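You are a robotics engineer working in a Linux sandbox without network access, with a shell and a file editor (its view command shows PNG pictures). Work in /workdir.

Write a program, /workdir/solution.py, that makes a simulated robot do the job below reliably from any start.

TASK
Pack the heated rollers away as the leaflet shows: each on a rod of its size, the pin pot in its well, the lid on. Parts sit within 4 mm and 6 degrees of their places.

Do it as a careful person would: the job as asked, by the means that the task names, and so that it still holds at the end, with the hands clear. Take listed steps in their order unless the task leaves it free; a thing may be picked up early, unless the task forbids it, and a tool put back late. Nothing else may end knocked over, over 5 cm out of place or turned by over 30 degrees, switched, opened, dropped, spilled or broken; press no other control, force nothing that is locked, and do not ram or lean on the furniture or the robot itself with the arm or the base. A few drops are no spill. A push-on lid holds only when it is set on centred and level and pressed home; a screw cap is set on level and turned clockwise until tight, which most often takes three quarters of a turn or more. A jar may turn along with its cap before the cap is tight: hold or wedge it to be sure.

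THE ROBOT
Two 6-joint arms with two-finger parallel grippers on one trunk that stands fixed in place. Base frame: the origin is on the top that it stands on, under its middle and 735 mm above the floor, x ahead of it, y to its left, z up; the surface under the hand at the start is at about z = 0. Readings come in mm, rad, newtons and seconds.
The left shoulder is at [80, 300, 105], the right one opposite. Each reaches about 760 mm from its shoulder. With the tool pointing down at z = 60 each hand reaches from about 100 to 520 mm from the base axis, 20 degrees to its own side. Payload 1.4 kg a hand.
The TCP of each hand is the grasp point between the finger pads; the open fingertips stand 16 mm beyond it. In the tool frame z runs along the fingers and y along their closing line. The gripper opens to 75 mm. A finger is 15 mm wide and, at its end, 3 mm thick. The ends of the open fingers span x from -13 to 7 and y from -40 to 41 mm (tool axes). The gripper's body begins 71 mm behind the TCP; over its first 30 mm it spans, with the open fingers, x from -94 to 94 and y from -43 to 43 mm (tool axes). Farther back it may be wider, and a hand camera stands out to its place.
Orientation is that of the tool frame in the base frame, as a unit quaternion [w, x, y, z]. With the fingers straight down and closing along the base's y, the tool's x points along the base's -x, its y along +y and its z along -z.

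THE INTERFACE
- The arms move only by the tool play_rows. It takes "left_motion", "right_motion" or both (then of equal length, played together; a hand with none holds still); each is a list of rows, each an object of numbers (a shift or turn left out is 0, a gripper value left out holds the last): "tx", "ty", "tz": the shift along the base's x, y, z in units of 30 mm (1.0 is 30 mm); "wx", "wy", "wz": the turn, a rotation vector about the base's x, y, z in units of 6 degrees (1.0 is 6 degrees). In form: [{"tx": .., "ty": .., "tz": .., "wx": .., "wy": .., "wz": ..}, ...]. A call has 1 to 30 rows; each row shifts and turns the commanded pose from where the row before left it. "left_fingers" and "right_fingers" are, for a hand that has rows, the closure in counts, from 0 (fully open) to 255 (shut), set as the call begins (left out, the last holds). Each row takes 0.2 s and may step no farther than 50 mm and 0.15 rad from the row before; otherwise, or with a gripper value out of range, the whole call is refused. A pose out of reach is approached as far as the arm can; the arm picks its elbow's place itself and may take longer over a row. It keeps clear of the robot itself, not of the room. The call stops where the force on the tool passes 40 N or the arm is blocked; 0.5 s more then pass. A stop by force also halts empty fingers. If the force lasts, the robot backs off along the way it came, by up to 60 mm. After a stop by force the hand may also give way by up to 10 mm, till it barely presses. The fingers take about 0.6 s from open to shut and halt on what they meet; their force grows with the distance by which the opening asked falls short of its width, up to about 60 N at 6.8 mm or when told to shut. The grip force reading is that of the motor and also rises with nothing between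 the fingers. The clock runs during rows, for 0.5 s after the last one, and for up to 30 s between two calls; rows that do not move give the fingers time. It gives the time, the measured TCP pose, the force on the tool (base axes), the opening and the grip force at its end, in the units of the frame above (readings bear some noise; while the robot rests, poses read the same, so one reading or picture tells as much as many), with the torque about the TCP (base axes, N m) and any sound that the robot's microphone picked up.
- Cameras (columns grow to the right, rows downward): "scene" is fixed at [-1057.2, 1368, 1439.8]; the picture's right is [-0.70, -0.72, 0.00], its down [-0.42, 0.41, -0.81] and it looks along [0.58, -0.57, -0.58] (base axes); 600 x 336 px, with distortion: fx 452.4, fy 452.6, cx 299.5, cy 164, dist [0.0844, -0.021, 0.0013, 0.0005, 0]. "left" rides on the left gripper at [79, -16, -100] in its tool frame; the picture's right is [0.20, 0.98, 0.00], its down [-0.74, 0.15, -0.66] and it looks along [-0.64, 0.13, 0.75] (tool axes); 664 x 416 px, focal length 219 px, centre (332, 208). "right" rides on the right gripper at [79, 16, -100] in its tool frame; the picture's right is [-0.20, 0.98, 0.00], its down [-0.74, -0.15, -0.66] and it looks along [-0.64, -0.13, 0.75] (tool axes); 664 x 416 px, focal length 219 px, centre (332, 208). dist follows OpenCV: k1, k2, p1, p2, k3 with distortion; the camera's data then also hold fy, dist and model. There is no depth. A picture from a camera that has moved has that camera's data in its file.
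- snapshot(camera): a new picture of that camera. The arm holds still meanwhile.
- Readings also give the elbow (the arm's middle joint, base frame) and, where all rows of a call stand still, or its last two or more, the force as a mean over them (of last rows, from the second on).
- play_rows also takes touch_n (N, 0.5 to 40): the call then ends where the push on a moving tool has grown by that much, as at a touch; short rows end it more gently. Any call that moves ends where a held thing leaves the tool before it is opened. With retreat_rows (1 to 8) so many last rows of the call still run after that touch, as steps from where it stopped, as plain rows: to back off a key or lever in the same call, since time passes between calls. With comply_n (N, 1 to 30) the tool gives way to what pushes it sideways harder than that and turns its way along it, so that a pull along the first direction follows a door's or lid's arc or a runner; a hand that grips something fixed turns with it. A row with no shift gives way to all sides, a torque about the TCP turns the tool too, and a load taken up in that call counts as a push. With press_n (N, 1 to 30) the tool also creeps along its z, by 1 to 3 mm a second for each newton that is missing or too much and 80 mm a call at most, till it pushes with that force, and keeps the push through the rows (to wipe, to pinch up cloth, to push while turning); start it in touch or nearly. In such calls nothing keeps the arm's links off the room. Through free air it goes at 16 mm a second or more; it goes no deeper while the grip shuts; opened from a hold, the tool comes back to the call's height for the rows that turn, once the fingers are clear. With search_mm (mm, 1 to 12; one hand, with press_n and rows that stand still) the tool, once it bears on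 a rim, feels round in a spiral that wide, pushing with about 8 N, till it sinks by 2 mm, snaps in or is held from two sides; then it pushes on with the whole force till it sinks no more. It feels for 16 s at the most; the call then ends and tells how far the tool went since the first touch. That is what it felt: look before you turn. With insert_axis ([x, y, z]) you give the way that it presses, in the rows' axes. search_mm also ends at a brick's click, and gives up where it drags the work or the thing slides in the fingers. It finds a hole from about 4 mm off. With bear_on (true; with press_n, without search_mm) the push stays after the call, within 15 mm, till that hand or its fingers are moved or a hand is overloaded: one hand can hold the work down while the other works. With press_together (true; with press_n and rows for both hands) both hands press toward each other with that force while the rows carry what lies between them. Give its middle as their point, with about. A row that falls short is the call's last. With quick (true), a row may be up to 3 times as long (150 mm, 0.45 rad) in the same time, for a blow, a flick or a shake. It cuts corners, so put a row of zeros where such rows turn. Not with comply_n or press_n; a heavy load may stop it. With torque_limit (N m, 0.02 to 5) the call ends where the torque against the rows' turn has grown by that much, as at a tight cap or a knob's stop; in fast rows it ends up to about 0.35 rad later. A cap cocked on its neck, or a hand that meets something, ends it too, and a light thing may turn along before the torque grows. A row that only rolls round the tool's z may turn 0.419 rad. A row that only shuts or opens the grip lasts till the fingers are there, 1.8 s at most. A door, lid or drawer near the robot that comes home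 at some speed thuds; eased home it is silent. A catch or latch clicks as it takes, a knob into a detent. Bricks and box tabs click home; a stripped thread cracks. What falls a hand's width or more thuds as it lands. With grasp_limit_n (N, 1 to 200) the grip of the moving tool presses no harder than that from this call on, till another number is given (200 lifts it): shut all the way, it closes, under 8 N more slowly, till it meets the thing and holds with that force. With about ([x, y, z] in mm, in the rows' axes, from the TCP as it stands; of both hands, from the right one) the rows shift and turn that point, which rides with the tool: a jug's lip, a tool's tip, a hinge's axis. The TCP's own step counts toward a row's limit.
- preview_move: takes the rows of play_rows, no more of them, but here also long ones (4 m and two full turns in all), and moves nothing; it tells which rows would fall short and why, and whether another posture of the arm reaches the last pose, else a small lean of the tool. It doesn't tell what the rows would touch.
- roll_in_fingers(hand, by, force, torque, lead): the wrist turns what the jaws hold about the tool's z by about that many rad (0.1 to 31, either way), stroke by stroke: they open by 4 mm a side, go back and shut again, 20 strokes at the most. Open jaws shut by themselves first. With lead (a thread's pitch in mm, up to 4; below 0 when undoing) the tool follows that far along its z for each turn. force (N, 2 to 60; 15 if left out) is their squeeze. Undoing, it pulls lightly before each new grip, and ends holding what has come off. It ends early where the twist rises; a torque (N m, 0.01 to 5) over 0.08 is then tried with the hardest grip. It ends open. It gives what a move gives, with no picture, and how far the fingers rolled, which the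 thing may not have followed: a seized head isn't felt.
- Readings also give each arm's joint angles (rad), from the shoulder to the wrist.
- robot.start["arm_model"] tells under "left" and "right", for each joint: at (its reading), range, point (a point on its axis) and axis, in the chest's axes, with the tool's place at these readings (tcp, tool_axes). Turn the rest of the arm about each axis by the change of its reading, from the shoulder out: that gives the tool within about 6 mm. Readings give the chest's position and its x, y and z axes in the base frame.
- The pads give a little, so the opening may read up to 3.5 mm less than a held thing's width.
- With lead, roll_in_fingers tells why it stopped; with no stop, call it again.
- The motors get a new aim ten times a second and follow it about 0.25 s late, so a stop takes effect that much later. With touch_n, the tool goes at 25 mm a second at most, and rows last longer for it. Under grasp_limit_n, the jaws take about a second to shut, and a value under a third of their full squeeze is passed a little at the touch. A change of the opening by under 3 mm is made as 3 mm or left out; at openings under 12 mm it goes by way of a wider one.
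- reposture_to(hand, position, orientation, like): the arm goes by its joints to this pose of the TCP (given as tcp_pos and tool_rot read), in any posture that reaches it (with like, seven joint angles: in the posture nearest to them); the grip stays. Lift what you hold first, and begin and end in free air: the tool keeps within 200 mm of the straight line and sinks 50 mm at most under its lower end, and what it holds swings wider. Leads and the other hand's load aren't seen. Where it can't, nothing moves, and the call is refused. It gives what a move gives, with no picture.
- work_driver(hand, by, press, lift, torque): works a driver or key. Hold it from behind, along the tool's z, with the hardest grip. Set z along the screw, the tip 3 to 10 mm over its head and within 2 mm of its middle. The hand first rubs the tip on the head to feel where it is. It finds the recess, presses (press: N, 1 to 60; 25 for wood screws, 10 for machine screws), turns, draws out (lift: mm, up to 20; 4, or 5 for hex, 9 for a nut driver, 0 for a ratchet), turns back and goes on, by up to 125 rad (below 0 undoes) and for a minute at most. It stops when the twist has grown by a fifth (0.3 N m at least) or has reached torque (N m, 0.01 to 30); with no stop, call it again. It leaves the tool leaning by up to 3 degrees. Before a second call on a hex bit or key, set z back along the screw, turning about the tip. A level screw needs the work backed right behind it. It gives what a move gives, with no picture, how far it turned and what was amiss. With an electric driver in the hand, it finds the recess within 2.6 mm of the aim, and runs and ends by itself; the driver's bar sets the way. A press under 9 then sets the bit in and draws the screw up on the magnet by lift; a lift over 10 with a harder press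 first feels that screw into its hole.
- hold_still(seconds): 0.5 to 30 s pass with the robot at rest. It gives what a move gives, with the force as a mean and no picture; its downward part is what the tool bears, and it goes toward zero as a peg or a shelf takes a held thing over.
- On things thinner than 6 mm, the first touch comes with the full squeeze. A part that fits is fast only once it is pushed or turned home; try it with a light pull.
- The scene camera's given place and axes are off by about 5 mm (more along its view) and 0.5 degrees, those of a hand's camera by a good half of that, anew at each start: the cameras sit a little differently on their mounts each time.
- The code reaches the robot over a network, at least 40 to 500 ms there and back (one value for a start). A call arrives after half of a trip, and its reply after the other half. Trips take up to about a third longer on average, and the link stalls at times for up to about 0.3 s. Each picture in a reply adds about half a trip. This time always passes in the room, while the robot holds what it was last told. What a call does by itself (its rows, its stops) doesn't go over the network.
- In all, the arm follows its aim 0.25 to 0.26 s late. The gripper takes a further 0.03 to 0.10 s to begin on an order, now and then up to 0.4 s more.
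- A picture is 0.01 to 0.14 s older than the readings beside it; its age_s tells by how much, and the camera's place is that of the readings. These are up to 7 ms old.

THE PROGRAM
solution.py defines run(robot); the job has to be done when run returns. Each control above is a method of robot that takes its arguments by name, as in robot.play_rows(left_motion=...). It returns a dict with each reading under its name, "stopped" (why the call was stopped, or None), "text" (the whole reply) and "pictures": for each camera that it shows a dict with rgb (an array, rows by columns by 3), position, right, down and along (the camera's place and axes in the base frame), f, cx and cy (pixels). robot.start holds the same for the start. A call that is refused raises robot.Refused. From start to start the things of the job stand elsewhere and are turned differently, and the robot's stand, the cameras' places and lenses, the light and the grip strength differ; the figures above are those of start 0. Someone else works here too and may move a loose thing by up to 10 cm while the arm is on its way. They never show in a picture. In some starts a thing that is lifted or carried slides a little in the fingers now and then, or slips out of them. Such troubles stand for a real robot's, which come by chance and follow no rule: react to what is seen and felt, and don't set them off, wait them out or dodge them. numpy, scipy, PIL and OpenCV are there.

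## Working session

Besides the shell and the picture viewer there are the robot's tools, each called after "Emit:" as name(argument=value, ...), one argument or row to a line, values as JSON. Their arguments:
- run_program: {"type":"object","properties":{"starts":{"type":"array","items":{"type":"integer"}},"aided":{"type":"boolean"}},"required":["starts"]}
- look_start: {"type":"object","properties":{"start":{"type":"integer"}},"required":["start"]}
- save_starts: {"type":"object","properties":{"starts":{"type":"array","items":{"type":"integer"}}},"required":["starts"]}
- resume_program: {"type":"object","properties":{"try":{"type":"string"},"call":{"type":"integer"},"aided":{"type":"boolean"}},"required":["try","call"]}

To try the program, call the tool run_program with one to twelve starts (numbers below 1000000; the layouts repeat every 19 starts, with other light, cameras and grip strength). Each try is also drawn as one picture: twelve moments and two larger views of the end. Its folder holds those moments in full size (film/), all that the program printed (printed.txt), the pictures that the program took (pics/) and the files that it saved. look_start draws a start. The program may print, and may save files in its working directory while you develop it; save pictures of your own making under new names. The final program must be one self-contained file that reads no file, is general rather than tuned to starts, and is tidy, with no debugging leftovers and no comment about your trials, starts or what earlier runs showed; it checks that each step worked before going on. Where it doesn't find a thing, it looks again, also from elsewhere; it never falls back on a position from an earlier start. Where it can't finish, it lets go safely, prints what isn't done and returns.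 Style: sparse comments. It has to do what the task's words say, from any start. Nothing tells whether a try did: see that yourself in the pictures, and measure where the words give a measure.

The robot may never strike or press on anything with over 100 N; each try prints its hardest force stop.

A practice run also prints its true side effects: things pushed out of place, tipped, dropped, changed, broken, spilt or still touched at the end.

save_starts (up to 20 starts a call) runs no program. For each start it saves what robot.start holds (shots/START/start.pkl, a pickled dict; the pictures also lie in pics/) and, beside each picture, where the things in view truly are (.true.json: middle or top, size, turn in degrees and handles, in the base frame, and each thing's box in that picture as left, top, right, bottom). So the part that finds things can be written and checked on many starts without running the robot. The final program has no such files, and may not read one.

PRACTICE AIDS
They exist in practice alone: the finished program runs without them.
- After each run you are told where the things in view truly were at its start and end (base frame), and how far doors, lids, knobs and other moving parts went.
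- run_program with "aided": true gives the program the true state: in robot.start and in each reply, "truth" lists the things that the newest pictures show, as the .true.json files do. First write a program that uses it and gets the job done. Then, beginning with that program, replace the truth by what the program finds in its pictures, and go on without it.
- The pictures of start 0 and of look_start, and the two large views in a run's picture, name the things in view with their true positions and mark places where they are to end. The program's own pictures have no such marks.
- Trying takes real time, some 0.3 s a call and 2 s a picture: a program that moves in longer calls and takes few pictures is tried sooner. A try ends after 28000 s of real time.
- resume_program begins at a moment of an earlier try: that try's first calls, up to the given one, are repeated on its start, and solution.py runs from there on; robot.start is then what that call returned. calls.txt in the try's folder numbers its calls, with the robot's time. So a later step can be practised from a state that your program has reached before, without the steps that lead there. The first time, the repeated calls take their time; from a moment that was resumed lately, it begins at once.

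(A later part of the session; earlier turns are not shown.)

```bash
cd /workdir; sed -n 1000,1500p solution.py
```

```text
        return T

    def drop(self, arm):
        """Count an arm's load as lost, somewhere below the hand; a lid may have caught on the heater."""
        thing, arm.load = arm.load, None
        thing.T = self.resting(thing, arm.tool @ arm.held)
        if thing is self.lid:
            thing.T[2, 3] = 2 * self.floor(apply(thing.T, thing.skin)[:, :2]).max()
        self.lost.add(thing)

    def propped(self, thing, T):
        """Whether a thing in this pose would be borne by another one."""
        P, solids = apply(T, thing.skin), self.solids(self.others(thing))
        return bool(solids) and P[:, 2].min() > -5 and Room(solids).distance(P).min() < 6

    def put(self, thing, T, shift, turn, rise=0.5, tilt=0.4):
        """Start a thing's estimate afresh, with these spreads."""
        slot = self.slot[thing]
        thing.T = T
        self.P[slot, :] = self.P[:, slot] = 0
        rise, tilt = (0.01, 0.01) if thing.plain else (rise, tilt)
        self.P[np.ix_(slot, slot)] = spread([shift, shift, rise], [tilt, tilt, turn])
        self.lost.discard(thing)
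        self.follow_suit()

    def follow_suit(self):
        for arm in self.arms:
            if arm.load:
                arm.load.T = arm.tool @ arm.held
        for thing in self.things:
            if thing.seat is not None:
                thing.T = self.heater.T @ thing.seat

    def doubt(self, arm, thing, noise):
        """How the filter's state bears on where a thing shows in an arm's picture, and the spread of that."""
        H = np.zeros((6, len(self.P)))
        H[:, self.slot[arm]], H[:, self.slot[thing]] = -arm.slopes(thing.T[:3, 3]), np.eye(6)
        return H, H @ self.P @ H.T + spread(0.3 * noise, 0.15 * noise)

    def others(self, thing):
        """The other things whose places are known; what sits on the heater counts as part of it."""
        return [other for other in self.known() if other is not thing and other not in self.lost
                and (other.seat is None or thing is not self.heater and self.heater not in self.lost)]

    @staticmethod
    def solids(things):
        return [solid for thing in things for solid in placed(thing.T, thing.solids)]

    def screens(self, thing):
        return [solid for other in self.others(thing) for solid in placed(other.T, other.screens)]

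    def in_view(self, thing):
        """The share of a thing's outline that the last picture should show."""
        return Traced(self.view, thing.outline, thing.T, self.screens(thing)).share

    def absorb(self, arm, view, thing, start, noise):
        """Fit a thing from a good first guess and update the filter with it, if it fits as expected."""
        H, C = self.doubt(arm, thing, noise)
        fit = refine(view, thing.outline, start, thing.T, C, self.screens(thing), blur=1.3)
        if fit.score < thing.sure or fit.mass < thing.least:
            return False
        x = twist_between(thing.T, fit.T, thing.T[:3, 3])
        if x @ np.linalg.solve(C, x) > 40:
            return False
        K = self.P @ H.T @ np.linalg.inv(C)
        gained, change = K @ (C - np.linalg.inv(np.linalg.inv(C) + fit.info)) @ K.T, K @ x
        if thing.plain:
            rest = np.delete(np.arange(len(change)), self.slot[thing])
            gained[np.ix_(rest, rest)] = change[rest] = 0
        self.P -= (gained + gained.T) / 2
        for other in self.arms:
            other.error += change[self.slot[other]]
        for other in self.known():
            other.T = twisted(other.T, change[self.slot[other]], other.T[:3, 3])
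        self.follow_suit()
        view.place(arm.tool, arm.mount)
        self.fits[thing] = fit
        self.lost.discard(thing)
        return True

    def adopt(self, arm, view, thing, fit, noise):
        """Take a thing to be where a fit found it: on a seat, at rest on the table, or propped up."""
        thing.seat = self.seat_at(thing, fit.T)
        if thing.seat is not None:
            self.fits[thing] = fit
            self.lost.discard(thing)
            self.follow_suit()
            return True
        before = thing.T, self.P.copy(), set(self.lost)
        rest = self.resting(thing, fit.T)
        self.put(thing, rest, 40, 30, 3 if self.tray.T is None else 0.5)
        if self.absorb(arm, view, thing, fit.T, noise) and self.fits[thing].score > 0.88 * fit.score:
            if thing is self.tray:
                for part in set(self.parts) & set(self.loose()) - self.lost:
                    self.put(part, self.resting(part, part.T), 4, 4)
            return True
        if thing.seats and self.trued(arm) and fit.score > thing.sure + 0.1 and self.propped(thing, fit.T):
            self.put(thing, fit.T, 40, 30, 15, 25)
            if self.absorb(arm, view, thing, fit.T, noise):
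                return True
        thing.T, self.P, self.lost = before
        self.fits.pop(thing, None)
        self.follow_suit()
        return False

    def tint(self, view, thing):
        """Where a thing's colour shows; the other known things are left out."""
        tint = thing.tint(view)
        for other in self.others(thing):
            behind = other is self.tray and thing is not self.leaflet or other is self.heater and isinstance(thing, Part)
            if not behind and (other is not self.lid or thing is not self.heater):
                for solid in placed(other.T, other.screens if other is self.leaflet else other.solids):
                    tint[view.covered(solid)] = np.nan
        return tint

    def trued(self, arm):
        """Whether the tilt of the arm's camera is known well."""
        J = arm.slopes(np.zeros(3))[3:5]
        return np.trace(J @ self.P[np.ix_(self.slot[arm], self.slot[arm])] @ J.T) < math.radians(1.5) ** 2

    def possible(self, thing, T):
        """A thing is on the table in front of the robot, and not where another one is."""
        if T[0, 3] < 20 or thing.plain and T[2, 2] < 0.995:
            return False
        others = [other for other in self.others(thing) if other is not self.tray]
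        if thing is self.tray:
            on_it = [p for p in others if isinstance(p, Part) and np.abs(apply(inv(T), p.T[:3, 3])[:2]).max() < 115]
            return len(on_it) > 1 if thing.T is None else gap(T, thing.T)[0] < 150
        if thing is self.leaflet and unit(T[:3, 3]) @ T[:3, 1] < 0.7:
            return False
        return not others or Room(self.solids(others)).distance(apply(T, thing.inside)).min() > -7

    def askew(self, view, tint):
        """The best fit of a lid that has come to lean on something."""
        lid, best = self.lid, NO_FIT
        for _, T in guesses(view, lid, tint ** 0.4, lambda xy: 0.0, askew=True):
            fit = NO_FIT
            for _ in range(4):
                other = hunt(view, lid.outline, T, sighted(view, T, 10, [7, 7, 6]), self.screens(lid), tries=6000, modes=3)
                if other.score <= fit.score:
                    break
                fit, T = other, other.T
            if fit.score > best.score and fit.traced.share > 0.45 and self.possible(lid, T) and self.propped(lid, T):
                best = fit
        return best

    def seek(self, arm, view, thing, noise):
        """Search a whole picture for a thing; a glimpse in passing has to be clear to move it."""
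        tint, screens, best = self.tint(view, thing), self.screens(thing), NO_FIT
        least = thing.sure + (0.1 if thing in self.lost or noise == 1 else 0.2)
        if thing.plain and not self.trued(arm):
            return False
        floor = self.floor if isinstance(thing, Part) else lambda xy: 0.0
        for _, T in guesses(view, thing, tint, floor)[:4]:
            cov = sighted(view, T, 0.04 * np.ptp(thing.around, axis=0).max(), [3, 3, 8 if isinstance(thing, Part) else 6])
            for k in range(thing.turns):
                prior = T @ pose(rot(UP * math.pi * k))
                fit = hunt(view, thing.outline, prior, cov, screens, tries=1500, modes=3)
                if (fit.score > max(best.score, least) and fit.traced.share > 0.45
                        and contrast(view, thing, fit.T[None], tint)[0] > 0.15 and self.possible(thing, fit.T)):
                    best = fit
        if thing is self.lid and thing.handled:
            fit = self.askew(view, tint)
            best = fit if fit.score > max(best.score + 0.03, least) else best
        if thing.T is not None and self.heater not in self.lost:
            for seat in self.free_seats(thing):
                fit = hunt(view, thing.outline, self.heater.T @ seat, spread([3, 3, 12], [4, 4, 3]), screens)
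                if fit.score > max(best.score - 0.05, least) and fit.traced.share > 0.45:
                    best = fit
        return best.T is not None and self.adopt(arm, view, thing, best, noise)

    def track(self, arm, view, thing, noise, wanted):
        """Find a known thing where it was, or near there, or anywhere in the picture."""
        screens, share = self.screens(thing), self.in_view(thing)
        if not wanted and (share < 0.45 or np.linalg.norm(thing.T[:3, 3] - view.eye) > thing.sight):
            return
        slot = np.ix_(self.slot[thing], self.slot[thing])
        self.P[slot] += spread([0.7, 0.7, 0], [0, 0, 0.3]) * (1 if wanted else 0.1)
        _, C = self.doubt(arm, thing, noise)
        fit = hunt(view, thing.outline, thing.T, C, screens, tries=500, modes=2)
        if fit.score < thing.sure + 0.15:
            wide = hunt(view, thing.outline, thing.T, C + spread([9, 9, 0], [0, 0, 5]), screens)
            if wide.score > fit.score + 0.1 and wide.mass > thing.least and self.adopt(arm, view, thing, wide, noise):
                return
        if fit.T is not None and self.absorb(arm, view, thing, fit.T, noise):
            return
        if (wanted or share > 0.7) and not self.seek(arm, view, thing, noise):
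            if wanted or contrast(view, thing, thing.T[None], self.tint(view, thing))[0] < 0.06:
                self.lost.add(thing)

    def feel(self, arm, view):
        """Measure how the held thing sits in the fingers."""
        thing, screens = arm.load, self.screens(arm.load)
        prior, axes, fit = view.tool @ pinched(arm.held), np.kron(np.eye(2), view.tool[:3, :3]), NO_FIT
        for slide, turn, tries in ((0, [1.3, 4, 1.3], 1000), (8, [2, 25, 2], 6000)):
            if fit.score < thing.sure + 0.2:
                cov = axes @ spread([2.5, 0.8, 2.5], turn, np.zeros(3), arm.held[:3, 3]) @ axes.T
                cov[:3, :3] += slide ** 2 * np.outer(prior[:3, 2], prior[:3, 2])
                other = hunt(view, thing.outline, prior, cov, screens, tries)
                fit = other if other.score > fit.score + 0.15 and other.mass > thing.least + slide else fit
        if fit.score >= thing.sure:
            arm.held, self.fits[thing] = inv(view.tool) @ fit.T, fit
            self.follow_suit()

    def seated(self, arm, thing):
        """Check in the last picture that a thing is on its seat; if not, it counts as loose again."""
        thing.seat = None
        home, fit = (hunt(self.view, thing.outline, thing.T, cov, self.screens(thing))
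                     for cov in (spread(0.7, 0.7), spread([2, 2, 7], [3, 3, 2])))
        fit = home if home.score > fit.score - 0.05 else fit
        if fit.score < thing.sure or not self.adopt(arm, self.view, thing, fit, 1):
            self.lost.add(thing)
        return thing.seat is not None

    def look(self, arm, *wanted):
        """Take a picture and bring everything in it up to date; True if it shows all that is wanted."""
        view = arm.view()
        keep = math.exp(-np.abs(arm.q - arm.last_look).max() / 0.5) * 0.97
        arm.last_look, play = arm.q, self.slot[arm][6:]
        self.P[play, :] *= keep
        self.P[:, play] *= keep
        self.P[play, play] += (1 - keep * keep) * Arm.PLAY ** 2
        arm.error[6:] *= keep
        view.place(arm.tool, arm.mount)
        self.view, self.fits = view, {}
        self.follow_suit()
        if arm.load:
            self.feel(arm, view)
        for thing in sorted(self.loose(), key=lambda thing: thing in wanted):
            noise = 1 if thing in wanted else 10 if thing.plain else 4
            if thing in self.lost:
                self.seek(arm, view, thing, noise)
            else:
                self.track(arm, view, thing, noise, thing in wanted)
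        return all(thing in self.fits for thing in wanted)


# ---------------------------------------------------------------- planning

SAFE_HEIGHT = 116.0
FIXTURES = [box([0, 0, -500], [3000, 3000, 500]), drum([15, 0, 500], 48, 500),
            drum([60, 300, 70], 62, 70), drum([60, -300, 70], 62, 70)]


def hand_spheres(widths, camera):
    """Spheres (x, y, z, radius) in the tool frame that fill the gripper, at these openings, and its camera."""
    finger = []
    for z in (14.5, 7, 0, -8, -17, -26, -35, -44, -53, -62):
        r, back = np.interp(z, [-52, -17, 0], [11, 3.5, 1.5]), np.interp(z, [-71, -8, 16], [-99, -31, -12])
        finger += [[x, r, z, r] for x in np.linspace(back + 1.3 * r, 8 - r, 3)] + [[back + 1, 2, z, 1]] * (z < -10)
    spheres = [(np.array(finger) + [0, width / 2, 0, 0]) * [1, s, 1, 1] for s in (1, -1) for width in widths]
    palm = grid(np.linspace(-83, -3, 6), np.linspace(-37, 37, 5), [-77, -100], [14])
    stalk = [[*(camera + s * np.array([-75, 0, -40])), 22 - 12 * s] for s in (0, 0.3, 0.6)]
    return np.vstack(spheres + [palm, stalk, [[-44, 0, -135, 48], [-44, 0, -175, 48]]])


def lid_way(arm, T, grasp, rises):
    """Tool poses that hold the lid this high over a pose, its far side tipped up as the reach needs; the least tip."""
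    axis = T[:3, 0] * (1 if (T[:3, 3] - arm.chain.base) @ T[:3, 1] > 0 else -1)
    tip, tips, poses = 0.0, [], []
    for rise in rises:
        while True:
            tipped = twisted(T, np.concatenate([UP * Lid.HALF[1] * math.sin(tip), axis * tip]), T[:3, 3])
            tool = shifted(tipped @ grasp, UP * rise)
            if tip > 0.65 or arm.solve(tool, 0.065) is not None:
                break
            tip += 0.025
        tips.append(tip)
        poses.append(tool)
    return poses, tips[0]


class Body:
    """An arm with given openings and a load, as spheres."""

    def __init__(self, arm, widths, load=None, grasp=None):
        self.arm, self.chain = arm, arm.chain
        self.hand = hand_spheres(widths, arm.mount[:3, 3])
        if load:
            self.hand = np.vstack([self.hand, np.insert(apply(inv(grasp), load.skin), 3, 1.0, axis=1)])
        elbow, pitch, yaw = self.chain.point[2:5]
        motor = unit(yaw - apply(self.chain.home, self.chain.wrist))
        self.forearm = elbow + np.outer(np.linspace(0, 1, 5), pitch - elbow)
        self.wrist = np.array([yaw + 12 * motor, yaw + 38 * motor, (pitch + yaw) / 2 + 38 * motor])
        self.radii = np.concatenate([self.hand[:, 3], np.full(8, 47.0)])

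    @classmethod
    def of(cls, arm):
        """The arm with the opening and the load that it has now."""
        return cls(arm, [arm.width], arm.load, arm.grasp if arm.load else None)

    def points(self, q):
        frames = self.chain.frames(q)
        return np.vstack([apply(frames[-1] @ self.chain.home, self.hand[:, :3]),
                          apply(frames[2], self.forearm), apply(frames[3], self.wrist)])

    def clearance(self, q, room):
        """Distance from the room's solids, and height above the table."""
        P = self.points(q)
        return (room.distance(P) - self.radii).min(), (P[:, 2] - self.radii).min()

    def cost(self, poses, room):
        """How awkward it is to take these poses."""
        path = []
        for T in poses:
            path.append(self.arm.solve(T, 0.06))
            if path[-1] is None:
                return math.inf
        clear = math.inf
        for q in path:
            clear = min(clear, self.clearance(q, room)[0])
            if clear < -0.5:
                return math.inf
        slack = min(self.chain.slack(q - self.arm.bias) for q in path)
        return 0.15 / slack + 12 / (clear + 2) + 0.3 * path[0][5] ** 2

    def raised(self, q, rng):
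        """A random posture above the given one, or None."""
        T, kind = self.chain.forward(q), rng.integers(3)
        outward = (T[:3, 3] - self.chain.base) * [1, 1, 0]
        if kind == 0:
            q = q + rng.uniform([0, -0.5, -0.5, -0.3, 0, 0], [0, 0.05, 0.2, 0.4, 0, 0])
            return q if self.chain.slack(q - self.arm.bias) > 0.06 else None
        if kind == 1:
            shift = UP * (max(130 - T[2, 3], 0) + rng.uniform(0, 110)) + unit(outward) * rng.uniform(-60, 20)
            turn = cross(unit(outward), UP) * rng.uniform(-0.2, 0.5)
            return self.arm.solve(twisted(T, np.concatenate([shift, turn]), T[:3, 3]), 0.06)
        bearing = math.degrees(math.atan2(outward[1], outward[0])) * self.arm.sign
        return self.arm.solve(self.arm.stance(*rng.uniform([bearing - 20, 180, 170, 5], [bearing + 20, 400, 270, 45])), 0.06)

    def lowered(self, q, rng):
        """A random posture near the given one that holds the lid just over the table or the rollers, or None."""
        T = twisted(level(self.chain.forward(q) @ self.arm.held), rng.normal(0, [30, 30, 0, 0, 0, 0.2]), self.chain.forward(q)[:3, 3])
        return self.arm.solve(lid_way(self.arm, T, self.arm.grasp, [rng.choice([32, 128])])[0][0], 0.06)

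    def route(self, goal, room):
        """Postures that lead to a goal clear of the room: well above it if possible, but low with the lid."""
        start, rng = self.arm.joints, np.random.default_rng(0)
        places = np.array([self.chain.forward(q)[:2, 3] for q in (start, goal)])
        ends = np.array([self.clearance(q, room) for q in (start, goal)]) - [1.5, 3]

        def fits(q, wanted, slopes):
            away = np.maximum(np.linalg.norm(places - self.chain.forward(q)[:2, 3], axis=1) - 20, 0)
            return (self.clearance(q, room) >= np.minimum(wanted, (ends + np.outer(away, slopes)).min(0))).all()

        def free(a, b, *limits):
            n = max(2, int(np.abs(b - a).max() / 0.03))
            shares = sorted((np.arange(n) + 0.5) / n, key=lambda s: abs(s - 0.5))
            return all(fits(a + (b - a) * s, *limits) for s in shares)

        ways = [(self.raised, [18, SAFE_HEIGHT], [0.3, 0.8]), (self.raised, [15, 0], [0.2, 0]), (self.raised, [5, 0], [0, 0])]
        if isinstance(self.arm.load, Lid):
            ways.insert(0, (self.lowered, [18, 0], [0.15, 0]))
        for vary, *limits in ways:
            samples = (vary(start + (goal - start) * s, rng) for s in rng.uniform(-0.4, 1.4, 150).clip(0, 1))
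            nodes = np.array([start, goal, *islice((q for q in samples if q is not None and fits(q, *limits)), 70)])
            length = (np.abs(nodes[:, None] - nodes) * [2, 2, 2, 1, 1, 0.5]).max(-1) + 0.1
            if isinstance(self.arm.load, Lid):
                height = np.array([(self.chain.forward(q) @ self.arm.held)[2, 3] for q in nodes])
                length *= (height[:, None] + height) ** 2
            checked = set()
            while (way := shortest(length)) is not None:
                for i, j in zip(way, way[1:]):
                    if (i, j) not in checked and not free(nodes[i], nodes[j], *limits):
                        length[i, j] = length[j, i] = np.inf
                        break
                    checked.add((i, j))
                else:
                    return nodes[way[1:]]
        raise Setback(f'no free way for the {self.arm.side} arm')


def shortest(length):
    """The nodes on the shortest way from node 0 to node 1, or None."""
    _, after = dijkstra(length, indices=1, return_predecessors=True)
    way = [0]
    while way[-1] > 1 or len(way) == 1:
        way.append(after[way[-1]])
    return way if way[-1] == 1 else None


Move = namedtuple('Move', 'cost arm T seat', defaults=(None, None, None))
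NO_MOVE = Move(math.inf)
SPINS = [pose(rot(UP * a)) for a in np.arange(24) * math.pi / 12]


def above(T, rises):
    return [shifted(T, UP * rise) for rise in rises]


def cheapest(moves):
    return min(moves, key=lambda move: move.cost, default=NO_MOVE)


class Planner:
    """Chooses grasps and places. A grasp is the tool's pose in the frame of the thing held."""
    UPRIGHT_LEANS, LYING_LEANS, ODD_LEANS = (22, 12, 30, 37), (62, 57, -47), (0, -20, 50, 70, 90, -70, -90, None)
    RISES, LID_RISES = (0, 20, 45), (0, 10, 25, 40, 58, 76)

    def __init__(self, chart):
        self.chart, self.rng, self.whim = chart, np.random.default_rng(0), 0.0

    def varied(self, move):
        """After setbacks the costs are shaken up, so that the same way is not tried over and over."""
        return move._replace(cost=move.cost + self.whim * self.rng.random())

    def room(self, arm, *but, now=False):
        """What an arm has to keep clear of, with the other one as it is now or at rest."""
        chart = self.chart
        solids = FIXTURES + chart.solids(thing for thing in chart.known() if thing not in (*but, arm.load))
        for other in chart.arms:
            if other is not arm:
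                frames = other.chain.frames(other.joints if now else other.chain.solve(other.stance(*Arm.REST)))
                solids += placed(frames[-1] @ other.chain.home, [box([0, 0, -115], [97, 50, 130])])
                solids += [drum(apply(T, point), 55, 55) for T, point in zip(frames[1:4], other.chain.point[1:4])]
        return Room(solids)

    def clearance(self, arm, T, *but):
        """The room that an arm would have at a tool pose."""
        q = arm.solve(T, 0)
        return -math.inf if q is None else Body.of(arm).clearance(q, self.room(arm, *but))[0]

    @staticmethod
    def grasp(part, lean):
        """A grasp near a part's top end, far enough back to clear the table; with no lean, one by both ends."""
        if lean is None:
            return pose(np.array([[0, 0, -1], [-1, 0, 0], [0, 1, 0]]), [24 - part.radius, 0, 0])
        back = (24 - part.radius) / math.sin(math.radians(abs(lean))) if abs(lean) > 45 else 0
        along = part.half - 13 if abs(lean) < 80 else 0
        return tool_pose(UP * along, 0, math.radians(lean)) @ pose(None, -UP * back)

    @staticmethod
    def opening(thing, grasp):
        return min(thing.span(grasp) + (15 if isinstance(thing, Part) else 28), 75)

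    @staticmethod
    def entry(part, seat):
        """How far above its seat a part is clear of the rods and rollers."""
        return SAFE_HEIGHT - 4 - (seat[2, 3] - part.half)

    @staticmethod
    def turned(T):
        """The poses of a round part that look alike; a lying one's first has its x axis up."""
        if abs(T[2, 2]) < 0.9:
            y = unit(cross(T[:3, 2], UP))
            T = pose(np.column_stack([cross(y, T[:3, 2]), y, T[:3, 2]]), T[:3, 3])
        return [T @ spin for spin in SPINS]

    @staticmethod
    def blinded(arm, tool, T, room):
        """Whether something stands between the camera and a part on the way down to a grasp."""
        sight = np.linspace(apply(tool, arm.mount[:3, 3]) + UP * 35, T[:3, 3], 16)[:-2]
        return room.distance(sight).min() < 3

    def pick(self, arm, part, T, lean, room):
        grasp = self.grasp(part, lean)
        body, moves = Body(arm, [self.opening(part, grasp), part.span(grasp)]), []
        ends = [T] if isinstance(part, Pot) and lean not in self.ODD_LEANS else [T, T @ FLIP]
        for tool in (like @ grasp for end in ends for like in self.turned(end)):
            if tool[2, 2] < -0.65 and abs(tool[2, 1]) < 0.55:
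                cost = body.cost(above(tool, self.RISES), room) + 3 * tool[2, 1] ** 2 + 8 * self.blinded(arm, tool, T, room)
                moves.append(self.varied(Move(cost, arm, tool)))
        return cheapest(moves)

    def place(self, arm, part, grasp, T, rises, room):
        body, tools = Body(arm, [part.span(grasp) + 10, part.span(grasp)]), [like @ grasp for like in self.turned(T)]
        return cheapest(self.varied(Move(body.cost(above(tool, rises), room), arm, tool))
                        for tool in tools if tool[2, 2] < -0.2 and abs(tool[2, 1]) < 0.2)

    def insertion(self, arm, part, grasp, room):
        tilt, moves = math.degrees(math.acos(-grasp[2, 2])), []
        for seat in self.chart.free_seats(part) if tilt < 44 else []:
            top = self.entry(part, seat)
            move = self.place(arm, part, grasp, self.chart.heater.T @ seat, (0, top, top / 2), room)
            moves.append(move._replace(seat=seat, cost=move.cost + ((math.copysign(tilt, -grasp[2, 0]) - 22) / 12) ** 2))
        return cheapest(moves)

    def spots(self, part, size):
        """Places on the table or the tray that are free this far around, the handiest first."""
        chart = self.chart
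        xy = grid(np.arange(140, 441, 25), np.arange(-375, 376, 25))
        floor = chart.floor(xy)
        solids = FIXTURES[1:]
        for thing in chart.known():
            if thing is not part:
                solids += placed(thing.T, thing.solids[thing is chart.tray:])
        free = Room(solids).distance(np.column_stack([xy, floor + 8])) - size
        detour = sum(np.linalg.norm(xy - thing.T[:2, 3], axis=1) for thing in (part, chart.heater))
        cost = detour / 250 + 40 / np.maximum(free, 1)
        return [(cost[i], np.append(xy[i], floor[i])) for i in np.argsort(cost) if free[i] > 18 and floor[i] < Heater.PLATE]

    def standing(self, arm, part, grasp, rooms, memo):
        """The best spot to stand a part on, so that it can be taken from there to its seat."""
        if not memo:
            ways = [(self.insertion(a, part, self.grasp(part, lean), rooms[a]).cost, a, lean)
                    for a in self.chart.arms for lean in self.UPRIGHT_LEANS]
            memo['ways'] = sorted((way for way in ways if way[0] < math.inf), key=lambda way: way[0])[:3]
            memo['spots'] = self.spots(part, part.radius) if memo['ways'] else []
        moves = []
        for k, (cost, spot) in enumerate(memo['spots']):
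            T = pose(None, spot + UP * part.half)
```

```bash
cd /workdir; sed -n 1500,2000p solution.py; cat dbg.py
```

```text
            T = pose(None, spot + UP * part.half)
            down = self.place(arm, part, grasp, T, self.RISES, rooms[arm])
            if down.cost < math.inf:
                if k not in memo:
                    memo[k] = min(c + self.pick(a, part, T, lean, rooms[a]).cost for c, a, lean in memo['ways'])
                if memo[k] < math.inf:
                    moves.append(down._replace(cost=down.cost + memo[k] + cost))
            if len(moves) == 12:
                break
        return cheapest(moves)

    def lying(self, arm, part, grasp, rooms):
        """The best way to lay a part down, so that it can be taken by its end and stood up."""
        moves = []
        for cost, spot in self.spots(part, part.half + 15)[:40]:
            for spin in SPINS[::2]:
                T = shifted(spin @ part.rests[1], spot + UP * 4)
                down = self.place(arm, part, grasp, T, self.RISES, rooms[arm])
                if down.cost < math.inf:
                    again = min(self.pick(a, part, T, self.LYING_LEANS[0], rooms[a]).cost for a in self.chart.arms)
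                    moves += [down._replace(cost=down.cost + again + cost + 10)] if again < math.inf else []
            if len(moves) > 12:
                break
        return cheapest(moves)

    def onward(self, arm, part, grasp, rooms, memo, lay):
        """Where an arm best takes a part: onto a seat, or to a spot for a better grasp."""
        move = self.insertion(arm, part, grasp, rooms[arm])
        if move.cost > 4 + self.whim:
            move = cheapest([move, self.standing(arm, part, grasp, rooms, memo)])
        return self.lying(arm, part, grasp, rooms) if lay and move.cost == math.inf else move

    def fetch(self, part):
        """The best way to pick a part up; odd grasps only where the usual ones lead nowhere."""
        arms, memo, best = self.chart.arms, {}, NO_MOVE
        rooms = {arm: self.room(arm, part) for arm in arms}
        for leans in (self.UPRIGHT_LEANS + self.LYING_LEANS, self.ODD_LEANS):
            picks = [self.pick(arm, part, part.T, lean, rooms[arm]) for arm in arms for lean in leans]
            for move in sorted(picks, key=lambda move: move.cost):
                if move.cost + 0.5 < best.cost:
                    grasp = self.by_top(part, inv(part.T) @ move.T)
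                    lay = leans is self.ODD_LEANS and best.cost == math.inf
                    then = self.onward(move.arm, part, grasp, rooms, memo, lay)
                    best = cheapest([best, move._replace(cost=move.cost + then.cost + 3 * (grasp[2, 0] > 0.1))])
            if best.cost < math.inf:
                break
        return best

    @staticmethod
    def by_top(part, grasp):
        """A grasp with the end that is held as a roller's top, turned to close along y."""
        if grasp[2, 3] < 0 and isinstance(part, Roller):
            grasp = FLIP @ grasp
        return pose(rot(UP * math.atan2(grasp[0, 1], grasp[1, 1]))) @ grasp

    def deliver(self, arm):
        rooms = {a: self.room(a, arm.load) for a in self.chart.arms}
        return self.onward(arm, arm.load, self.by_top(arm.load, arm.grasp), rooms, {}, True)

    def lid_place(self, arm, grasp, room):
        body, moves = Body(arm, [30]), []
        for seat in Lid.seats:
            poses, tip = lid_way(arm, self.chart.heater.T @ seat, grasp, self.LID_RISES)
            if tip < 0.2:
                moves.append(Move(body.cost(poses, room) + 60 * tip + gap(poses[0], poses[-1])[1], arm, poses[-1], seat))
        return cheapest(moves)

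    def lid_fetch(self):
        lid, moves = self.chart.lid, []
        for arm in self.chart.arms:
            body, room = Body(arm, [self.opening(lid, None)]), self.room(arm, lid)
            for lean in range(-30, 41, 5):
                grasp = tool_pose(UP * (Lid.TOP + 21.5), 0, math.radians(lean))
                then = self.lid_place(arm, grasp, room).cost + ((lean - 10) / 15) ** 2
                for T in (lid.T @ spin for spin in SPINS[::12]):
                    poses, tip = lid_way(arm, T, grasp, (0, 30, 60))
                    poses[0] = pose(poses[0][:3, :3], apply(T, grasp[:3, 3]))
                    if tip < 0.2 + math.acos(min(T[2, 2], 1)):
                        moves.append(self.varied(Move(body.cost(poses, room) + 40 * tip + then, arm, poses[0])))
        return cheapest(moves)


# ---------------------------------------------------------------- the job

# Places to look from: side, bearing (degrees, outward), distance from the arm's foot, height, lean.
FIRST_VIEWS = [('left', -35, 230, 195, 12), ('left', -35, 330, 215, 20), ('left', 25, 220, 195, 10),
               ('right', -50, 300, 210, 20), ('right', -15, 190, 190, 8)]
MORE_VIEWS = [(side, bearing, *stance) for side in ('left', 'right') for bearing in (-72, -45, -15, 20, 55)
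              for stance in ((200, 190, 8), (370, 205, 22))]
GRIP_N = {'pin pot': 18, 'lid': 45}


class Job:
    def __init__(self, robot):
        self.robot, self.arms = robot, {side: Arm(robot, side) for side in ('left', 'right')}
        self.chart = Chart(list(self.arms.values()))
        self.planner = Planner(self.chart)
        self.setbacks, self.inspections, self.sought, self.taken_from = 0, 0, set(), None

    # Moving about

    def travel(self, arm, T):
        goal = arm.solve(T, 0.0)
        if goal is None:
            raise Setback(f'the {arm.side} arm does not reach that far')
        self.expect(arm, arm.follow(Body.of(arm).route(goal, self.planner.room(arm, now=True))))

    def expect(self, arm, done=True):
        """Make sure that a move ended as planned and that the load is still held."""
        why = arm.hindrance()
        if arm.load and not done:
            arm.pause(1)
        if arm.load and arm.width < arm.load.girth - 7:
            name = arm.load.name
            self.chart.drop(arm)
            raise Setback(f'the {name} has slipped out of the fingers')
        if not done:
            raise Setback(f'the {arm.side} arm was stopped: {why}')

    @staticmethod
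    def over(arm, T, rise=45):
        """The pose that far above T, leaning outward if the reach needs it."""
        axis = cross(unit((T[:3, 3] - arm.chain.base) * [1, 1, 0]), UP)
        for tip in np.arange(0, 0.5, 0.03):
            high = twisted(T, np.concatenate([UP * rise, axis * tip]), T[:3, 3])
            if arm.solve(high, 0.05) is not None:
                break
        return high

    @staticmethod
    def withdraw(arm, height):
        """Go straight up, as far as the arm reaches."""
        for rise in range(height, 0, -5):
            if arm.solve(shifted(arm.tool, UP * rise)) is not None:
                return arm.line(shifted(arm.tool, UP * rise), step=12)
        return True

    def rest(self, arm):
        T = arm.stance(*Arm.REST)
        if gap(arm.tool, T)[0] > 25:
            self.travel(arm, T)

    def take_turn(self, arm):
        for other in self.arms.values():
            if other is not arm:
                self.rest(other)

    # Looking

    def need(self, arm, *things):
        """Look, and look once more if need be, for things that have to be in view."""
        self.expect(arm)
        if not (self.chart.look(arm, *things) or self.chart.look(arm, *things)):
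            missing = [thing.name for thing in things if thing not in self.chart.fits]
            arm.pause(0.4)
            self.expect(arm)
            raise Setback(f'the {" and the ".join(missing)} cannot be seen where expected')

    def look_from(self, side, *stance):
        arm = self.arms[side]
        T = arm.stance(*stance)
        self.take_turn(arm)
        if self.planner.clearance(arm, T) > 5:
            self.travel(arm, T)
            self.chart.look(arm)

    def survey(self):
        for arm in self.arms.values():
            arm.line(twisted(arm.tool, np.array([-20, 0, 70, 0, -0.35, 0]), arm.tool[:3, 3]))
        for view in FIRST_VIEWS:
            self.attempt(self.look_from, *view)

    def search(self, needed):
        """Look from more and more places for what is lost; for things not needed yet, in one round only."""
        chart, views = self.chart, list(MORE_VIEWS)
        while True:
            lost = [thing for thing in chart.things if thing in chart.lost and (thing.T is None or not thing.plain)]
            self.sought &= set(lost)
            lost = [thing for thing in lost if thing in needed or thing not in self.sought]
            if not lost or not views:
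                break
            if lost[0].T is not None:
                views.sort(key=lambda view: np.linalg.norm(self.arms[view[0]].ahead(*view[1:]) - lost[0].T[:2, 3]))
            self.attempt(self.look_from, *views.pop(0))
        self.sought |= set(lost)
        self.setbacks += 2 * bool(set(lost) & set(needed))

    def confirm(self, arm, *things):
        """Check in the last picture that things sit on their seats."""
        astray = [thing.name for thing in things if not self.chart.seated(arm, thing)]
        if astray:
            raise Setback(f'the {" and the ".join(astray)} cannot be seen to sit in place')

    def inspect(self):
        """Check from above that the parts are still on their seats."""
        chart = self.chart
        arm = min(self.arms.values(), key=lambda arm: np.linalg.norm(chart.heater.T[:3, 3] - arm.chain.base))
        x, y, _ = chart.heater.T[:3, 3] - arm.chain.base
        stances = [arm.stance(math.degrees(math.atan2(y, x)) * arm.sign, np.clip(math.hypot(x, y) - 2.5 * lean - 35, 170, 400), 185, lean)
                   for lean in (8, 14, 20, 26)]
        self.inspections += 1
        self.take_turn(arm)
        arm.grip(75)
        self.travel(arm, next((T for T in stances if arm.solve(T) is not None), stances[-1]))
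        self.need(arm, chart.heater)
        self.confirm(arm, *[part for part in chart.parts if chart.in_view(part) > 0.5])

    # Handling

    def pick(self, move, thing):
        arm, grasp, planned = move.arm, inv(thing.T) @ move.T, thing.T
        self.take_turn(arm)
        arm.grip(Planner.opening(thing, grasp))
        self.travel(arm, self.over(arm, move.T))
        for close in (False, True):
            self.need(arm, thing)
            T = self.carried_along(thing, planned) @ grasp
            if gap(T, move.T)[0] > 20 or gap(T, move.T)[1] > 0.3 or thing.seat is not None:
                raise Setback(f'the {thing.name} is not where it was')
            if self.planner.clearance(arm, T, thing) < -3:
                raise Setback(f'there is no room to take the {thing.name}')
            self.expect(arm, arm.reach(T, step=5, touch_n=14) if close else arm.reach(self.over(arm, T, 30), step=15))
        arm.held, self.taken_from = pinched(inv(arm.tool) @ thing.T), arm.tool
        arm.grip(0, GRIP_N.get(thing.name, 25))
        if not -5 < arm.width - thing.span(grasp) < 4:
            self.release(arm, thing)
            raise Setback(f'the fingers missed the {thing.name}')
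        arm.load, thing.handled = thing, True
        self.expect(arm, self.withdraw(arm, 40))
        self.need(arm, thing)

    @staticmethod
    def carried_along(thing, planned):
        """A thing's present pose, chosen among its like poses to be nearest to the planned one."""
        if isinstance(thing, Part):
            axis = thing.T[:3, 2] * math.copysign(1, thing.T[:3, 2] @ planned[:3, 2])
            return pose(steered(planned, axis)[:3, :3], thing.T[:3, 3])
        return min((thing.T @ spin for spin in SPINS[::12]), key=lambda T: gap(T, planned)[1])

    def release(self, arm, thing):
        arm.grip(max(thing.girth, arm.width) + 10)
        arm.load = None
        self.withdraw(arm, 45)

    @staticmethod
    def aligned(arm, place, axis=UP):
        """The tool pose that holds its part along an axis, with its middle at a place."""
        T = arm.tool @ arm.held
        return pose(steered(T, axis * math.copysign(1, T[:3, 2] @ axis))[:3, :3], place) @ arm.grasp

    def lay_off(self, arm, T):
        """Lower the load until it rests, at about this tool pose, and let go."""
        thing = arm.load
        arm.line(shifted(T, UP * 6), step=4, touch_n=14)
        arm.lower(shifted(T, -UP * 8), 5, 2)
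        self.expect(arm)
        arm.load = None
        self.chart.put(thing, self.chart.resting(thing, arm.tool @ arm.held), 3, 1)
        self.release(arm, thing)
        self.need(arm, thing)

    def set_down(self, move):
        arm, part = move.arm, move.arm.load
        T = move.T @ inv(Planner.by_top(part, arm.grasp))
        self.take_turn(arm)
        self.travel(arm, shifted(move.T, UP * 45))
        self.chart.look(arm)
        self.expect(arm, arm.reach(self.aligned(arm, T[:3, 3] + UP * 16, T[:3, 2]), step=10))
        self.chart.look(arm)
        T = self.chart.resting(part, T)
        if self.planner.room(arm).distance(apply(T, part.skin) + UP * 12).min() < 4:
            raise Setback(f'the place for the {part.name} is not free')
        self.lay_off(arm, self.aligned(arm, T[:3, 3], T[:3, 2]))

    def put_back(self, arm):
        """Return the load to where it was taken from."""
        self.take_turn(arm)
        self.travel(arm, self.over(arm, self.taken_from, 60))
        self.lay_off(arm, self.taken_from)

    def offset(self, arm, seat):
        """Where the lower end of the held part is, from where it ends up on its seat; and its tilt."""
        part = arm.load
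        axis = top_end(part.T)
        return part.T[:3, 3] + (UP - axis) * part.half - (self.chart.heater.T @ seat)[:3, 3], math.acos(min(axis[2], 1))

    def centre(self, arm, seat, rise, within):
        """Bring the held part to hang upright over its seat, by eye."""
        for _ in range(6):
            goal = (self.chart.heater.T @ seat)[:3, 3]
            self.expect(arm, arm.line(self.aligned(arm, goal + UP * rise), step=10))
            self.need(arm, self.chart.heater, arm.load)
            away, tilt = self.offset(arm, seat)
            if math.hypot(*away[:2]) > 15:
                raise Setback('the heater is not where it was')
            if math.hypot(*away[:2]) < within and tilt < 0.03 * within:
                break

    def insert(self, move):
        arm, part, seat, heater = move.arm, move.arm.load, move.seat, self.chart.heater
        rim = (Heater.WELL_TOP if isinstance(part, Pot) else Heater.ROD_TOP) - (seat[2, 3] - part.half)
        entry, planned, held = Planner.entry(part, seat), heater.T @ seat, arm.held
        self.take_turn(arm)
        self.travel(arm, self.over(arm, move.T, entry + 12))
        self.need(arm, heater, part)
        if gap(heater.T @ seat, planned)[0] > 20:
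            raise Setback('the heater is not where it was')
        if abs(held[:3, 2] @ arm.held[:3, 2]) < math.cos(0.15):
            raise Setback(f'the {part.name} has turned in the fingers')
        if entry > rim + 25:
            self.centre(arm, seat, entry, 2.5)
        for _ in range(4):
            self.centre(arm, seat, rim + 5, 1)
            arm.line(self.aligned(arm, (heater.T @ seat)[:3, 3] + UP * (rim - 9)), step=2, free=False, touch_n=12)
            self.need(arm, heater, part)
            away, _ = self.offset(arm, seat)
            if away[2] < rim - 4 and math.hypot(*away[:2]) < 8:
                break
            self.expect(arm, self.withdraw(arm, 15))
        else:
            raise Setback(f'the {part.name} does not go in')
        arm.lower(self.aligned(arm, (heater.T @ seat)[:3, 3] - UP), 10, 4)
        self.expect(arm)
        part.seat = seat
        self.release(arm, part)
        self.need(arm, heater)
        self.confirm(arm, part)

    def cover(self, move):
        arm, lid, heater = move.arm, self.chart.lid, self.chart.heater
        planned = heater.T

        def way(rise):
            return lid_way(arm, heater.T @ move.seat, arm.grasp, [rise])[0][0]

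        def look():
            self.need(arm, heater, lid)
            if gap(heater.T, planned)[0] > 20:
                raise Setback('the heater is not where it was')

        self.take_turn(arm)
        self.travel(arm, move.T)
        look()
        for rise in (76, 58, 40, 25):
            self.expect(arm, arm.line(way(rise), step=6, touch_n=14))
            look()
        for _ in range(5):
            self.expect(arm, arm.line(way(11), step=4))
            look()
            if np.abs(apply(lid.T, lid.skin) - apply(way(11) @ arm.held, lid.skin)).max() < 1.3:
                break
        arm.lower(shifted(way(0), -UP * 10), 12, 2)
        self.expect(arm)
        lid.seat = move.seat
        self.release(arm, lid)
        self.need(arm, heater)
        self.confirm(arm, lid)

    # The order of work

    def missing(self):
        return [thing for thing in self.chart.parts + [self.chart.lid] if thing.seat is None]

    def holder(self):
        return next((arm for arm in self.arms.values() if arm.load), None)

    def deliver(self, arm):
        self.search([self.chart.heater])
        self.expect(arm)
        move = NO_MOVE
        if arm.load is self.chart.lid and self.chart.heater not in self.chart.lost:
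            move = self.planner.lid_place(arm, arm.grasp, self.planner.room(arm))
        elif self.chart.heater not in self.chart.lost:
            move = self.planner.deliver(arm)
        if move.cost == math.inf:
            self.put_back(arm)
            raise Setback('there was no way to the heater')
        if arm.load is self.chart.lid:
            return self.cover(move)
        return self.set_down(move) if move.seat is None else self.insert(move)

    def advance(self):
        """Do the next step that the state of things calls for."""
        chart = self.chart
        if self.holder():
            return self.deliver(self.holder())
        # A part that will not be had is left for later.
        parts = [part for part in chart.parts if part.seat is None]
        name = parts[self.setbacks // 6 % len(parts)].name if parts else 'lid'
        alike = [thing for thing in self.missing() if thing.name == name]
        self.search([chart.heater] + (alike if set(alike) <= chart.lost else []))
        if chart.heater in chart.lost:
            raise Setback('the heater cannot be found')
        if any(thing.seat is not None for thing in alike):
            return None
        if not parts and self.inspections < 3 and chart.lid not in chart.lost and chart.lid.T[2, 3] < 5:
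            self.inspect()
        for thing in sorted((t for t in alike if t not in chart.lost), key=lambda thing: -abs(thing.T[2, 2])):
            move = self.planner.fetch(thing) if parts else self.planner.lid_fetch()
            if move.cost < math.inf:
                return self.pick(move, thing)
        chart.lost.update(alike)
        raise Setback(f'no {name} can be taken')

    def attempt(self, step, *args):
        """Try a step; after a setback, bring the hands up out of harm's way."""
        try:
            step(*args)
            return True
        except (Setback, self.robot.Refused, np.linalg.LinAlgError) as setback:
            print(f'Setback: {setback}.')
        for arm in self.arms.values():
            low = Body.of(arm).points(arm.joints)[:, 2].min()
            with suppress(Setback, self.robot.Refused):
                self.withdraw(arm, int(min(SAFE_HEIGHT - 5 - low, 80)))
        return False

    def finish(self):
        arm = self.holder()
        if arm and not self.attempt(self.put_back, arm) and arm.load:
            self.attempt(self.lay_off, arm, shifted(arm.tool, UP * (self.taken_from[2, 3] - arm.tool[2, 3])))
        for arm in self.arms.values():
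            self.attempt(self.rest, arm)
        if self.missing():
            print('Not put in place: ' + ', '.join(thing.name for thing in self.missing()) + '.')
        else:
            print('The rollers and the pin pot are packed and the lid is on.')

    def run(self):
        self.attempt(self.survey)
        fewest = len(self.missing())
        for _ in range(100):
            if not self.missing() or self.setbacks > 13:
                break
            if not self.attempt(self.advance):
                self.setbacks += 1
            if len(self.missing()) < fewest:
                self.setbacks, fewest = 0, len(self.missing())
            self.planner.whim = min(max(self.setbacks - 1, 0), 4)
        self.finish()


def run(robot):
    Job(robot).run()

import pickle,copy,time,sys,io,builtins
np.set_printoptions(suppress=True,linewidth=200,precision=1)
LOG=[];TXT=[]
NAME={'heater':'roller heater','tray':'roller tray','leaflet':'roller leaflet','lid':'roller heater lid','pin pot':'hair pin pot'}
def note(*a): TXT.append(' '.join(map(str,a)))
def print(*a):
    note('!!',*a); builtins.print('#%d'%len(LOG),*a)
class Spy:
    def __init__(s,r): s.r=r;s.start=r.start;s.Refused=r.Refused;s.truth=None;s.pic=None
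    def snapshot(s,**k):
        r=s.r.snapshot(**k);s.truth=r.get('truth');s.pic=r['pictures'][k['camera']];return r
    def __getattr__(s,n): return getattr(s.r,n)
def tpos(truth,th):
    c=[np.array(t['centre']) for t in truth or [] if t['name']==(NAME.get(th.name) or th.name.replace(' ',' hair '))]
    return min(c,key=lambda c:np.linalg.norm(c-th.T[:3,3])) if c else None
def light(fits): return [dict(name=th.name,T=f.T,uv=f.traced.uv,m=f.traced.match(),score=f.score) for th,f in fits.items() if f.T is not None]
_look=Chart.look
def look(self,arm,*wanted):
    state=dict(P=self.P.copy(),err=[a.error.copy() for a in self.arms],q=[a.q.copy() for a in self.arms],last=[a.last_look for a in self.arms],width=arm.width,
        T=[t.T for t in self.things],seat=[t.seat for t in self.things],lost=[t in self.lost for t in self.things],bracket=[a.bracket for a in self.arms],mount=[a.mount for a in self.arms],
        load=[self.things.index(a.load) if a.load else None for a in self.arms],held=[a.held for a in self.arms],wanted=[self.things.index(t) for t in wanted])
    t=time.time();r=_look(self,arm,*wanted);spy=arm.robot
    LOG.append(dict(hand=arm.side,state=state,pic={k:v for k,v in spy.pic.items() if k!='rgb'},truth=spy.truth,fits=light(self.fits),tag=sys._getframe(2).f_code.co_name))
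    s=''
    for th in wanted:
        if th in self.fits:
            c=tpos(spy.truth,th);s+=' %s %.2f/%d %s'%(th.name[:3],self.fits[th].score,self.fits[th].mass,th.T[:3,3])+('' if c is None else ' tru%s'%c)
            if th is arm.load:
                G=inv(arm.grasp);s+=' inhand %s %s'%(G[:3,3],np.degrees([np.arctan2(G[0,2],abs(G[2,2])),np.arcsin(G[1,2])]))
        else: s+=' %s MISSING'%th.name
    note('#%d'%(len(LOG)-1),LOG[-1]['tag'],arm.side[0],s,'LOST '+','.join(t.name[:3] for t in self.lost) if self.lost else '')
    return r
Chart.look=look
_play=Arm.play
def play(self,aims,**k):
    r=_play(self,aims,**k);f=sys._getframe(1);chain=[]
    while f and f.f_code.co_name not in('advance','run','attempt','deliver'): chain.append(f.f_code.co_name);f=f.f_back
    extra=[l for l in self.reply['text'].split('\n') if not l.startswith(('clock','left_','right_','chest','left joints','right joints','truth'))]
    T=self.chain.forward(self.q)
    note('   ',self.side[0],'<'.join([c for c in chain if c not in('follow','line','dropping')][:2]),len(aims),'err',T[:3,3]-aims[-1][:3,3],'dq',*((self.q-self.chain.solve(aims[-1]))*1000).round().astype(int),'F',np.array(self.reply[self.side+'_force']),'w',self.width,self.reply[self.side+'_grasp_force'],'t',self.reply['clock'],*[e[:200] for e in extra])
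    return r
Arm.play=play
DROPS=[]
def dropping(self,aims,**k):
    f=sys._getframe(1);chain=[]
    while f: chain.append(f.f_code.co_name);f=f.f_back
    for d in DROPS:
        if self.load and self.load.name==d[0] and all(c in chain for c in d[1].split()) and 'grip' not in chain and d[2]>0:
            d[2]-=1
            if d[2]==0:
                play(self,aims[:max(1,int(len(aims)*d[3]))],**k);w=self.width
                print('DROP',d,self.load.name,(self.tool@self.held)[:3,3])
                play(self,[self.aim]*5,**{self.side+'_fingers':int(255*(1-(w+14)/75))})
                play(self,[self.aim]*5,**{self.side+'_fingers':255})
                self.reply=dict(self.reply,stopped='fake slip');return False
    return play(self,aims,**k)
Arm.play=dropping
_off=Job.offset
def offset(self,arm,seat):
    r=_off(self,arm,seat);note('      away',r[0],'tilt %.1f'%np.degrees(r[1]));return r
Job.offset=offset
_seated=Chart.seated
def seated(self,arm,th):
    T=th.T;r=_seated(self,arm,th);f=self.fits.get(th)
    if f: LOG[-1]['fits']+=light({th:f})
    note('      seated',th.name,r,f and ('%.2f'%f.score,f.T[:3,3]-T[:3,3],round(float(np.degrees(np.arccos(min(1,f.T[2,2])))),1)));return r
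Chart.seated=seated
KEYS={0: [398.9, 296.5, 132.3, 399.7, -296.5, 130.9], 1: [399.1, 296.3, 120.5, 399.8, -296.9, 130.7], 2: [399.8, 296.3, 120.2, 399.2, -296.9, 130.5], 3: [399.4, 296.4, 130.6, 399.4, -296.8, 130.9], 4: [399.6, 296.3, 130.3, 399.4, -297.1, 130.7], 5: [399.8, 296.9, 112.5, 399.5, -296.9, 130.8], 6: [400.0, 296.5, 131.2, 400.1, -297.7, 130.5], 7: [399.1, 296.7, 130.1, 399.4, -296.6, 130.6], 8: [399.6, 296.8, 131.7, 399.5, -296.6, 130.3], 9: [399.4, 296.3, 113.8, 399.4, -297.5, 130.5], 10: [399.5, 296.7, 130.3, 399.4, -297.3, 130.7], 11: [399.2, 296.0, 117.8, 399.5, -296.7, 130.6], 12: [399.3, 296.7, 120.8, 399.9, -297.2, 130.5], 13: [399.6, 296.4, 119.4, 399.6, -297.9, 130.7], 14: [400.0, 296.2, 130.2, 399.9, -297.0, 130.6], 15: [400.0, 297.0, 120.1, 399.5, -296.7, 130.6], 16: [399.6, 296.4, 131.7, 399.7, -296.8, 130.6], 17: [399.5, 296.3, 130.3, 399.6, -296.5, 130.8], 18: [399.8, 296.3, 132.3, 399.8, -297.0, 130.5]}
TESTS={0:[['large roller','insert travel',1,0.3]],1:[['medium roller','insert travel',2,0.9]],2:[['small roller','centre',2,1.0]],
 4:[['pin pot','insert travel',1,0.4]],8:[['large roller','pick withdraw',1,1.0],['pin pot','pick withdraw',1,1.0]],9:[['small roller','set_down travel',1,0.6]]}
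def PLANS(start):
    v=np.array(list(start['left_tcp_pos'])+list(start['right_tcp_pos']))
    s=min(KEYS,key=lambda s:np.abs(v-KEYS[s]).sum())
    return TESTS.get(s,[]) if np.abs(v-KEYS[s]).sum()<0.05 else []
def run(robot):
    try:
        DROPS.extend(PLANS(robot.start));job=Job(Spy(robot));note([(a.gauged,(inv(a.bracket)@a.mount)[:3,3]) for a in job.arms.values()]);job.run()
    finally:
        pickle.dump(LOG,open('log.pkl','wb'));open('log.txt','w').write('\n'.join(TXT)+'\n')
```

```bash
cd /workdir; ls runs | tail -20; cat restore.py; cat e_.py; cat t_plan.py; ls runs/022_start0* | head
```

```text
019_start104
019_start105
020_start0
020_start1
020_start2
020_start4
020_start6
020_start9
021_start0
021_start1
021_start2
021_start4
021_start8
021_start9
022_start0
022_start1
022_start2
022_start4
022_start8
022_start9
from tools import *
from job import *
np.set_printoptions(suppress=True,linewidth=200,precision=2)
class Fake:
    def __init__(s,st): s.start=st;s.pic=None
    def snapshot(s,camera): return {'pictures':{camera:s.pic}}
def restore(run,i,look=True,L=None):
    L=L or load(run);l=L[i];st=l['state']
    robot=Fake(start(l['start']%19));job=Job(robot);c=job.chart
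    c.P=st['P'].copy()
    for k,a in enumerate(c.arms):
        a.error=st['err'][k].copy();a.q=st['q'][k];a.last_look=st['last'][k];a.bracket=st['bracket'][k];a.mount=st['mount'][k];a.gauged=1;a.looks=1e9
        a.load=None if st['load'][k] is None else c.things[st['load'][k]];a.held=st['held'][k]
    arm=job.arms[l['hand']];arm.width=st['width']
    for t,T,seat in zip(c.things,st['T'],st['seat']):
        t.T=T;t.seat=seat
        if seat is not None: t.seat=min(t.seats,key=lambda s:sum(gap(s,seat)))
    c.lost={t for t,x in zip(c.things,st['lost']) if x}
    robot.pic=l['pic']
    if look: c.look(arm,*[c.things[k] for k in st['wanted']])
    return job,arm
from restore import *
from t_plan import desc
import time
L=load('runs/022_start0')
job,arm=restore('runs/022_start0',27,True,L);c=job.chart;pl=job.planner;part=c.parts[0];t=time.time()
m=pl.fetch(part);print(desc(m),time.time()-t)
if m.arm:
    print(inv(part.T)@m.T);a=m.arm;a.load=part;a.held=pinched(inv(m.T)@part.T);a.width=62;print(a.held-inv(m.T)@part.T);t=time.time();d=pl.deliver(a);print(desc(d),d.T@inv(pl.by_top(part,a.grasp)),time.time()-t)
L=load('runs/022_start9')
job,arm=restore('runs/022_start9',61,True,L);c=job.chart;pl=job.planner;part=[p for p in c.parts if p.seat is None][0];t=time.time()
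m=pl.fetch(part);print(part.name,desc(m),time.time()-t,pl.blinded(m.arm,m.T,part.T,pl.room(m.arm,part)))
from tools import *
from plan import *
import time,sys
np.set_printoptions(suppress=True,linewidth=220,precision=2)
class Rob: pass
NAME={'heater':'roller heater','tray':'roller tray','leaflet':'roller leaflet','lid':'roller heater lid','pin pot':'hair pin pot'}
def setup(s):
    r=Rob();r.start=start(s);arms=[Arm(r,'left'),Arm(r,'right')];ch=Chart(arms);n={}
    for th in ch.things:
        name=NAME.get(th.name) or th.name.replace(' ',' hair ');k=n[name]=n.get(name,-1)+1
        T=true_pose(s,name,k);ch.put(th,ch.resting(th,T) if ch.tray.T is not None else T,1,1)
    for a in arms:
        hd=a.sign*.5;a.q=a.chain.solve(tool_pose(a.chain.base*[1,1,0]+[230*np.cos(hd),230*np.sin(hd),200],hd,.3))
    return arms,ch,Planner(ch)
def desc(m):
    if m.arm is None: return 'NONE'
    z=m.T[:3,2];x=m.T[:3,0];lean=np.degrees(np.arctan2(-x[2],-z[2]))
    return '%s%.0f/%.1f'%(m.arm.side[0],lean,m.cost)
if __name__=='__main__':
  for s in map(int,sys.argv[1:]):
    arms,ch,pl=setup(s);t=time.time();out=[]
    for name,seats in [(k+' roller',[pose(None,[x,y,75.3]) for y in(31,-31)]) for k,(x,r) in Heater.RODS.items()]+[('pin pot',[pose(None,[81,0,70.6])])]:
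        for part in sorted([p for p in ch.parts if p.name==name],key=lambda p:-abs(p.T[2,2])):
            o=name[:3]+':'
            for hop in range(3):
                m=pl.fetch(part);o+=desc(m)
                if m.arm is None: break
                a=m.arm;a.load=part;a.held=inv(m.T)@part.T
                d=pl.deliver(a);a.load=None;T=d.T@a.held
                if d.seat is not None:
                    part.seat=d.seat;seats=[x for x in seats if x is not d.seat];ch.follow_suit();break
                part.T=T;o+='>(%d,%d)'%tuple(T[:2,3])
            out.append(o)
    print(s,' '.join(out),'lid',desc(pl.lid_fetch()),'%.0fs'%(time.time()-t))
calls.txt
film
film.png
log.pkl
log.txt
pics
printed.txt
solution.py
```

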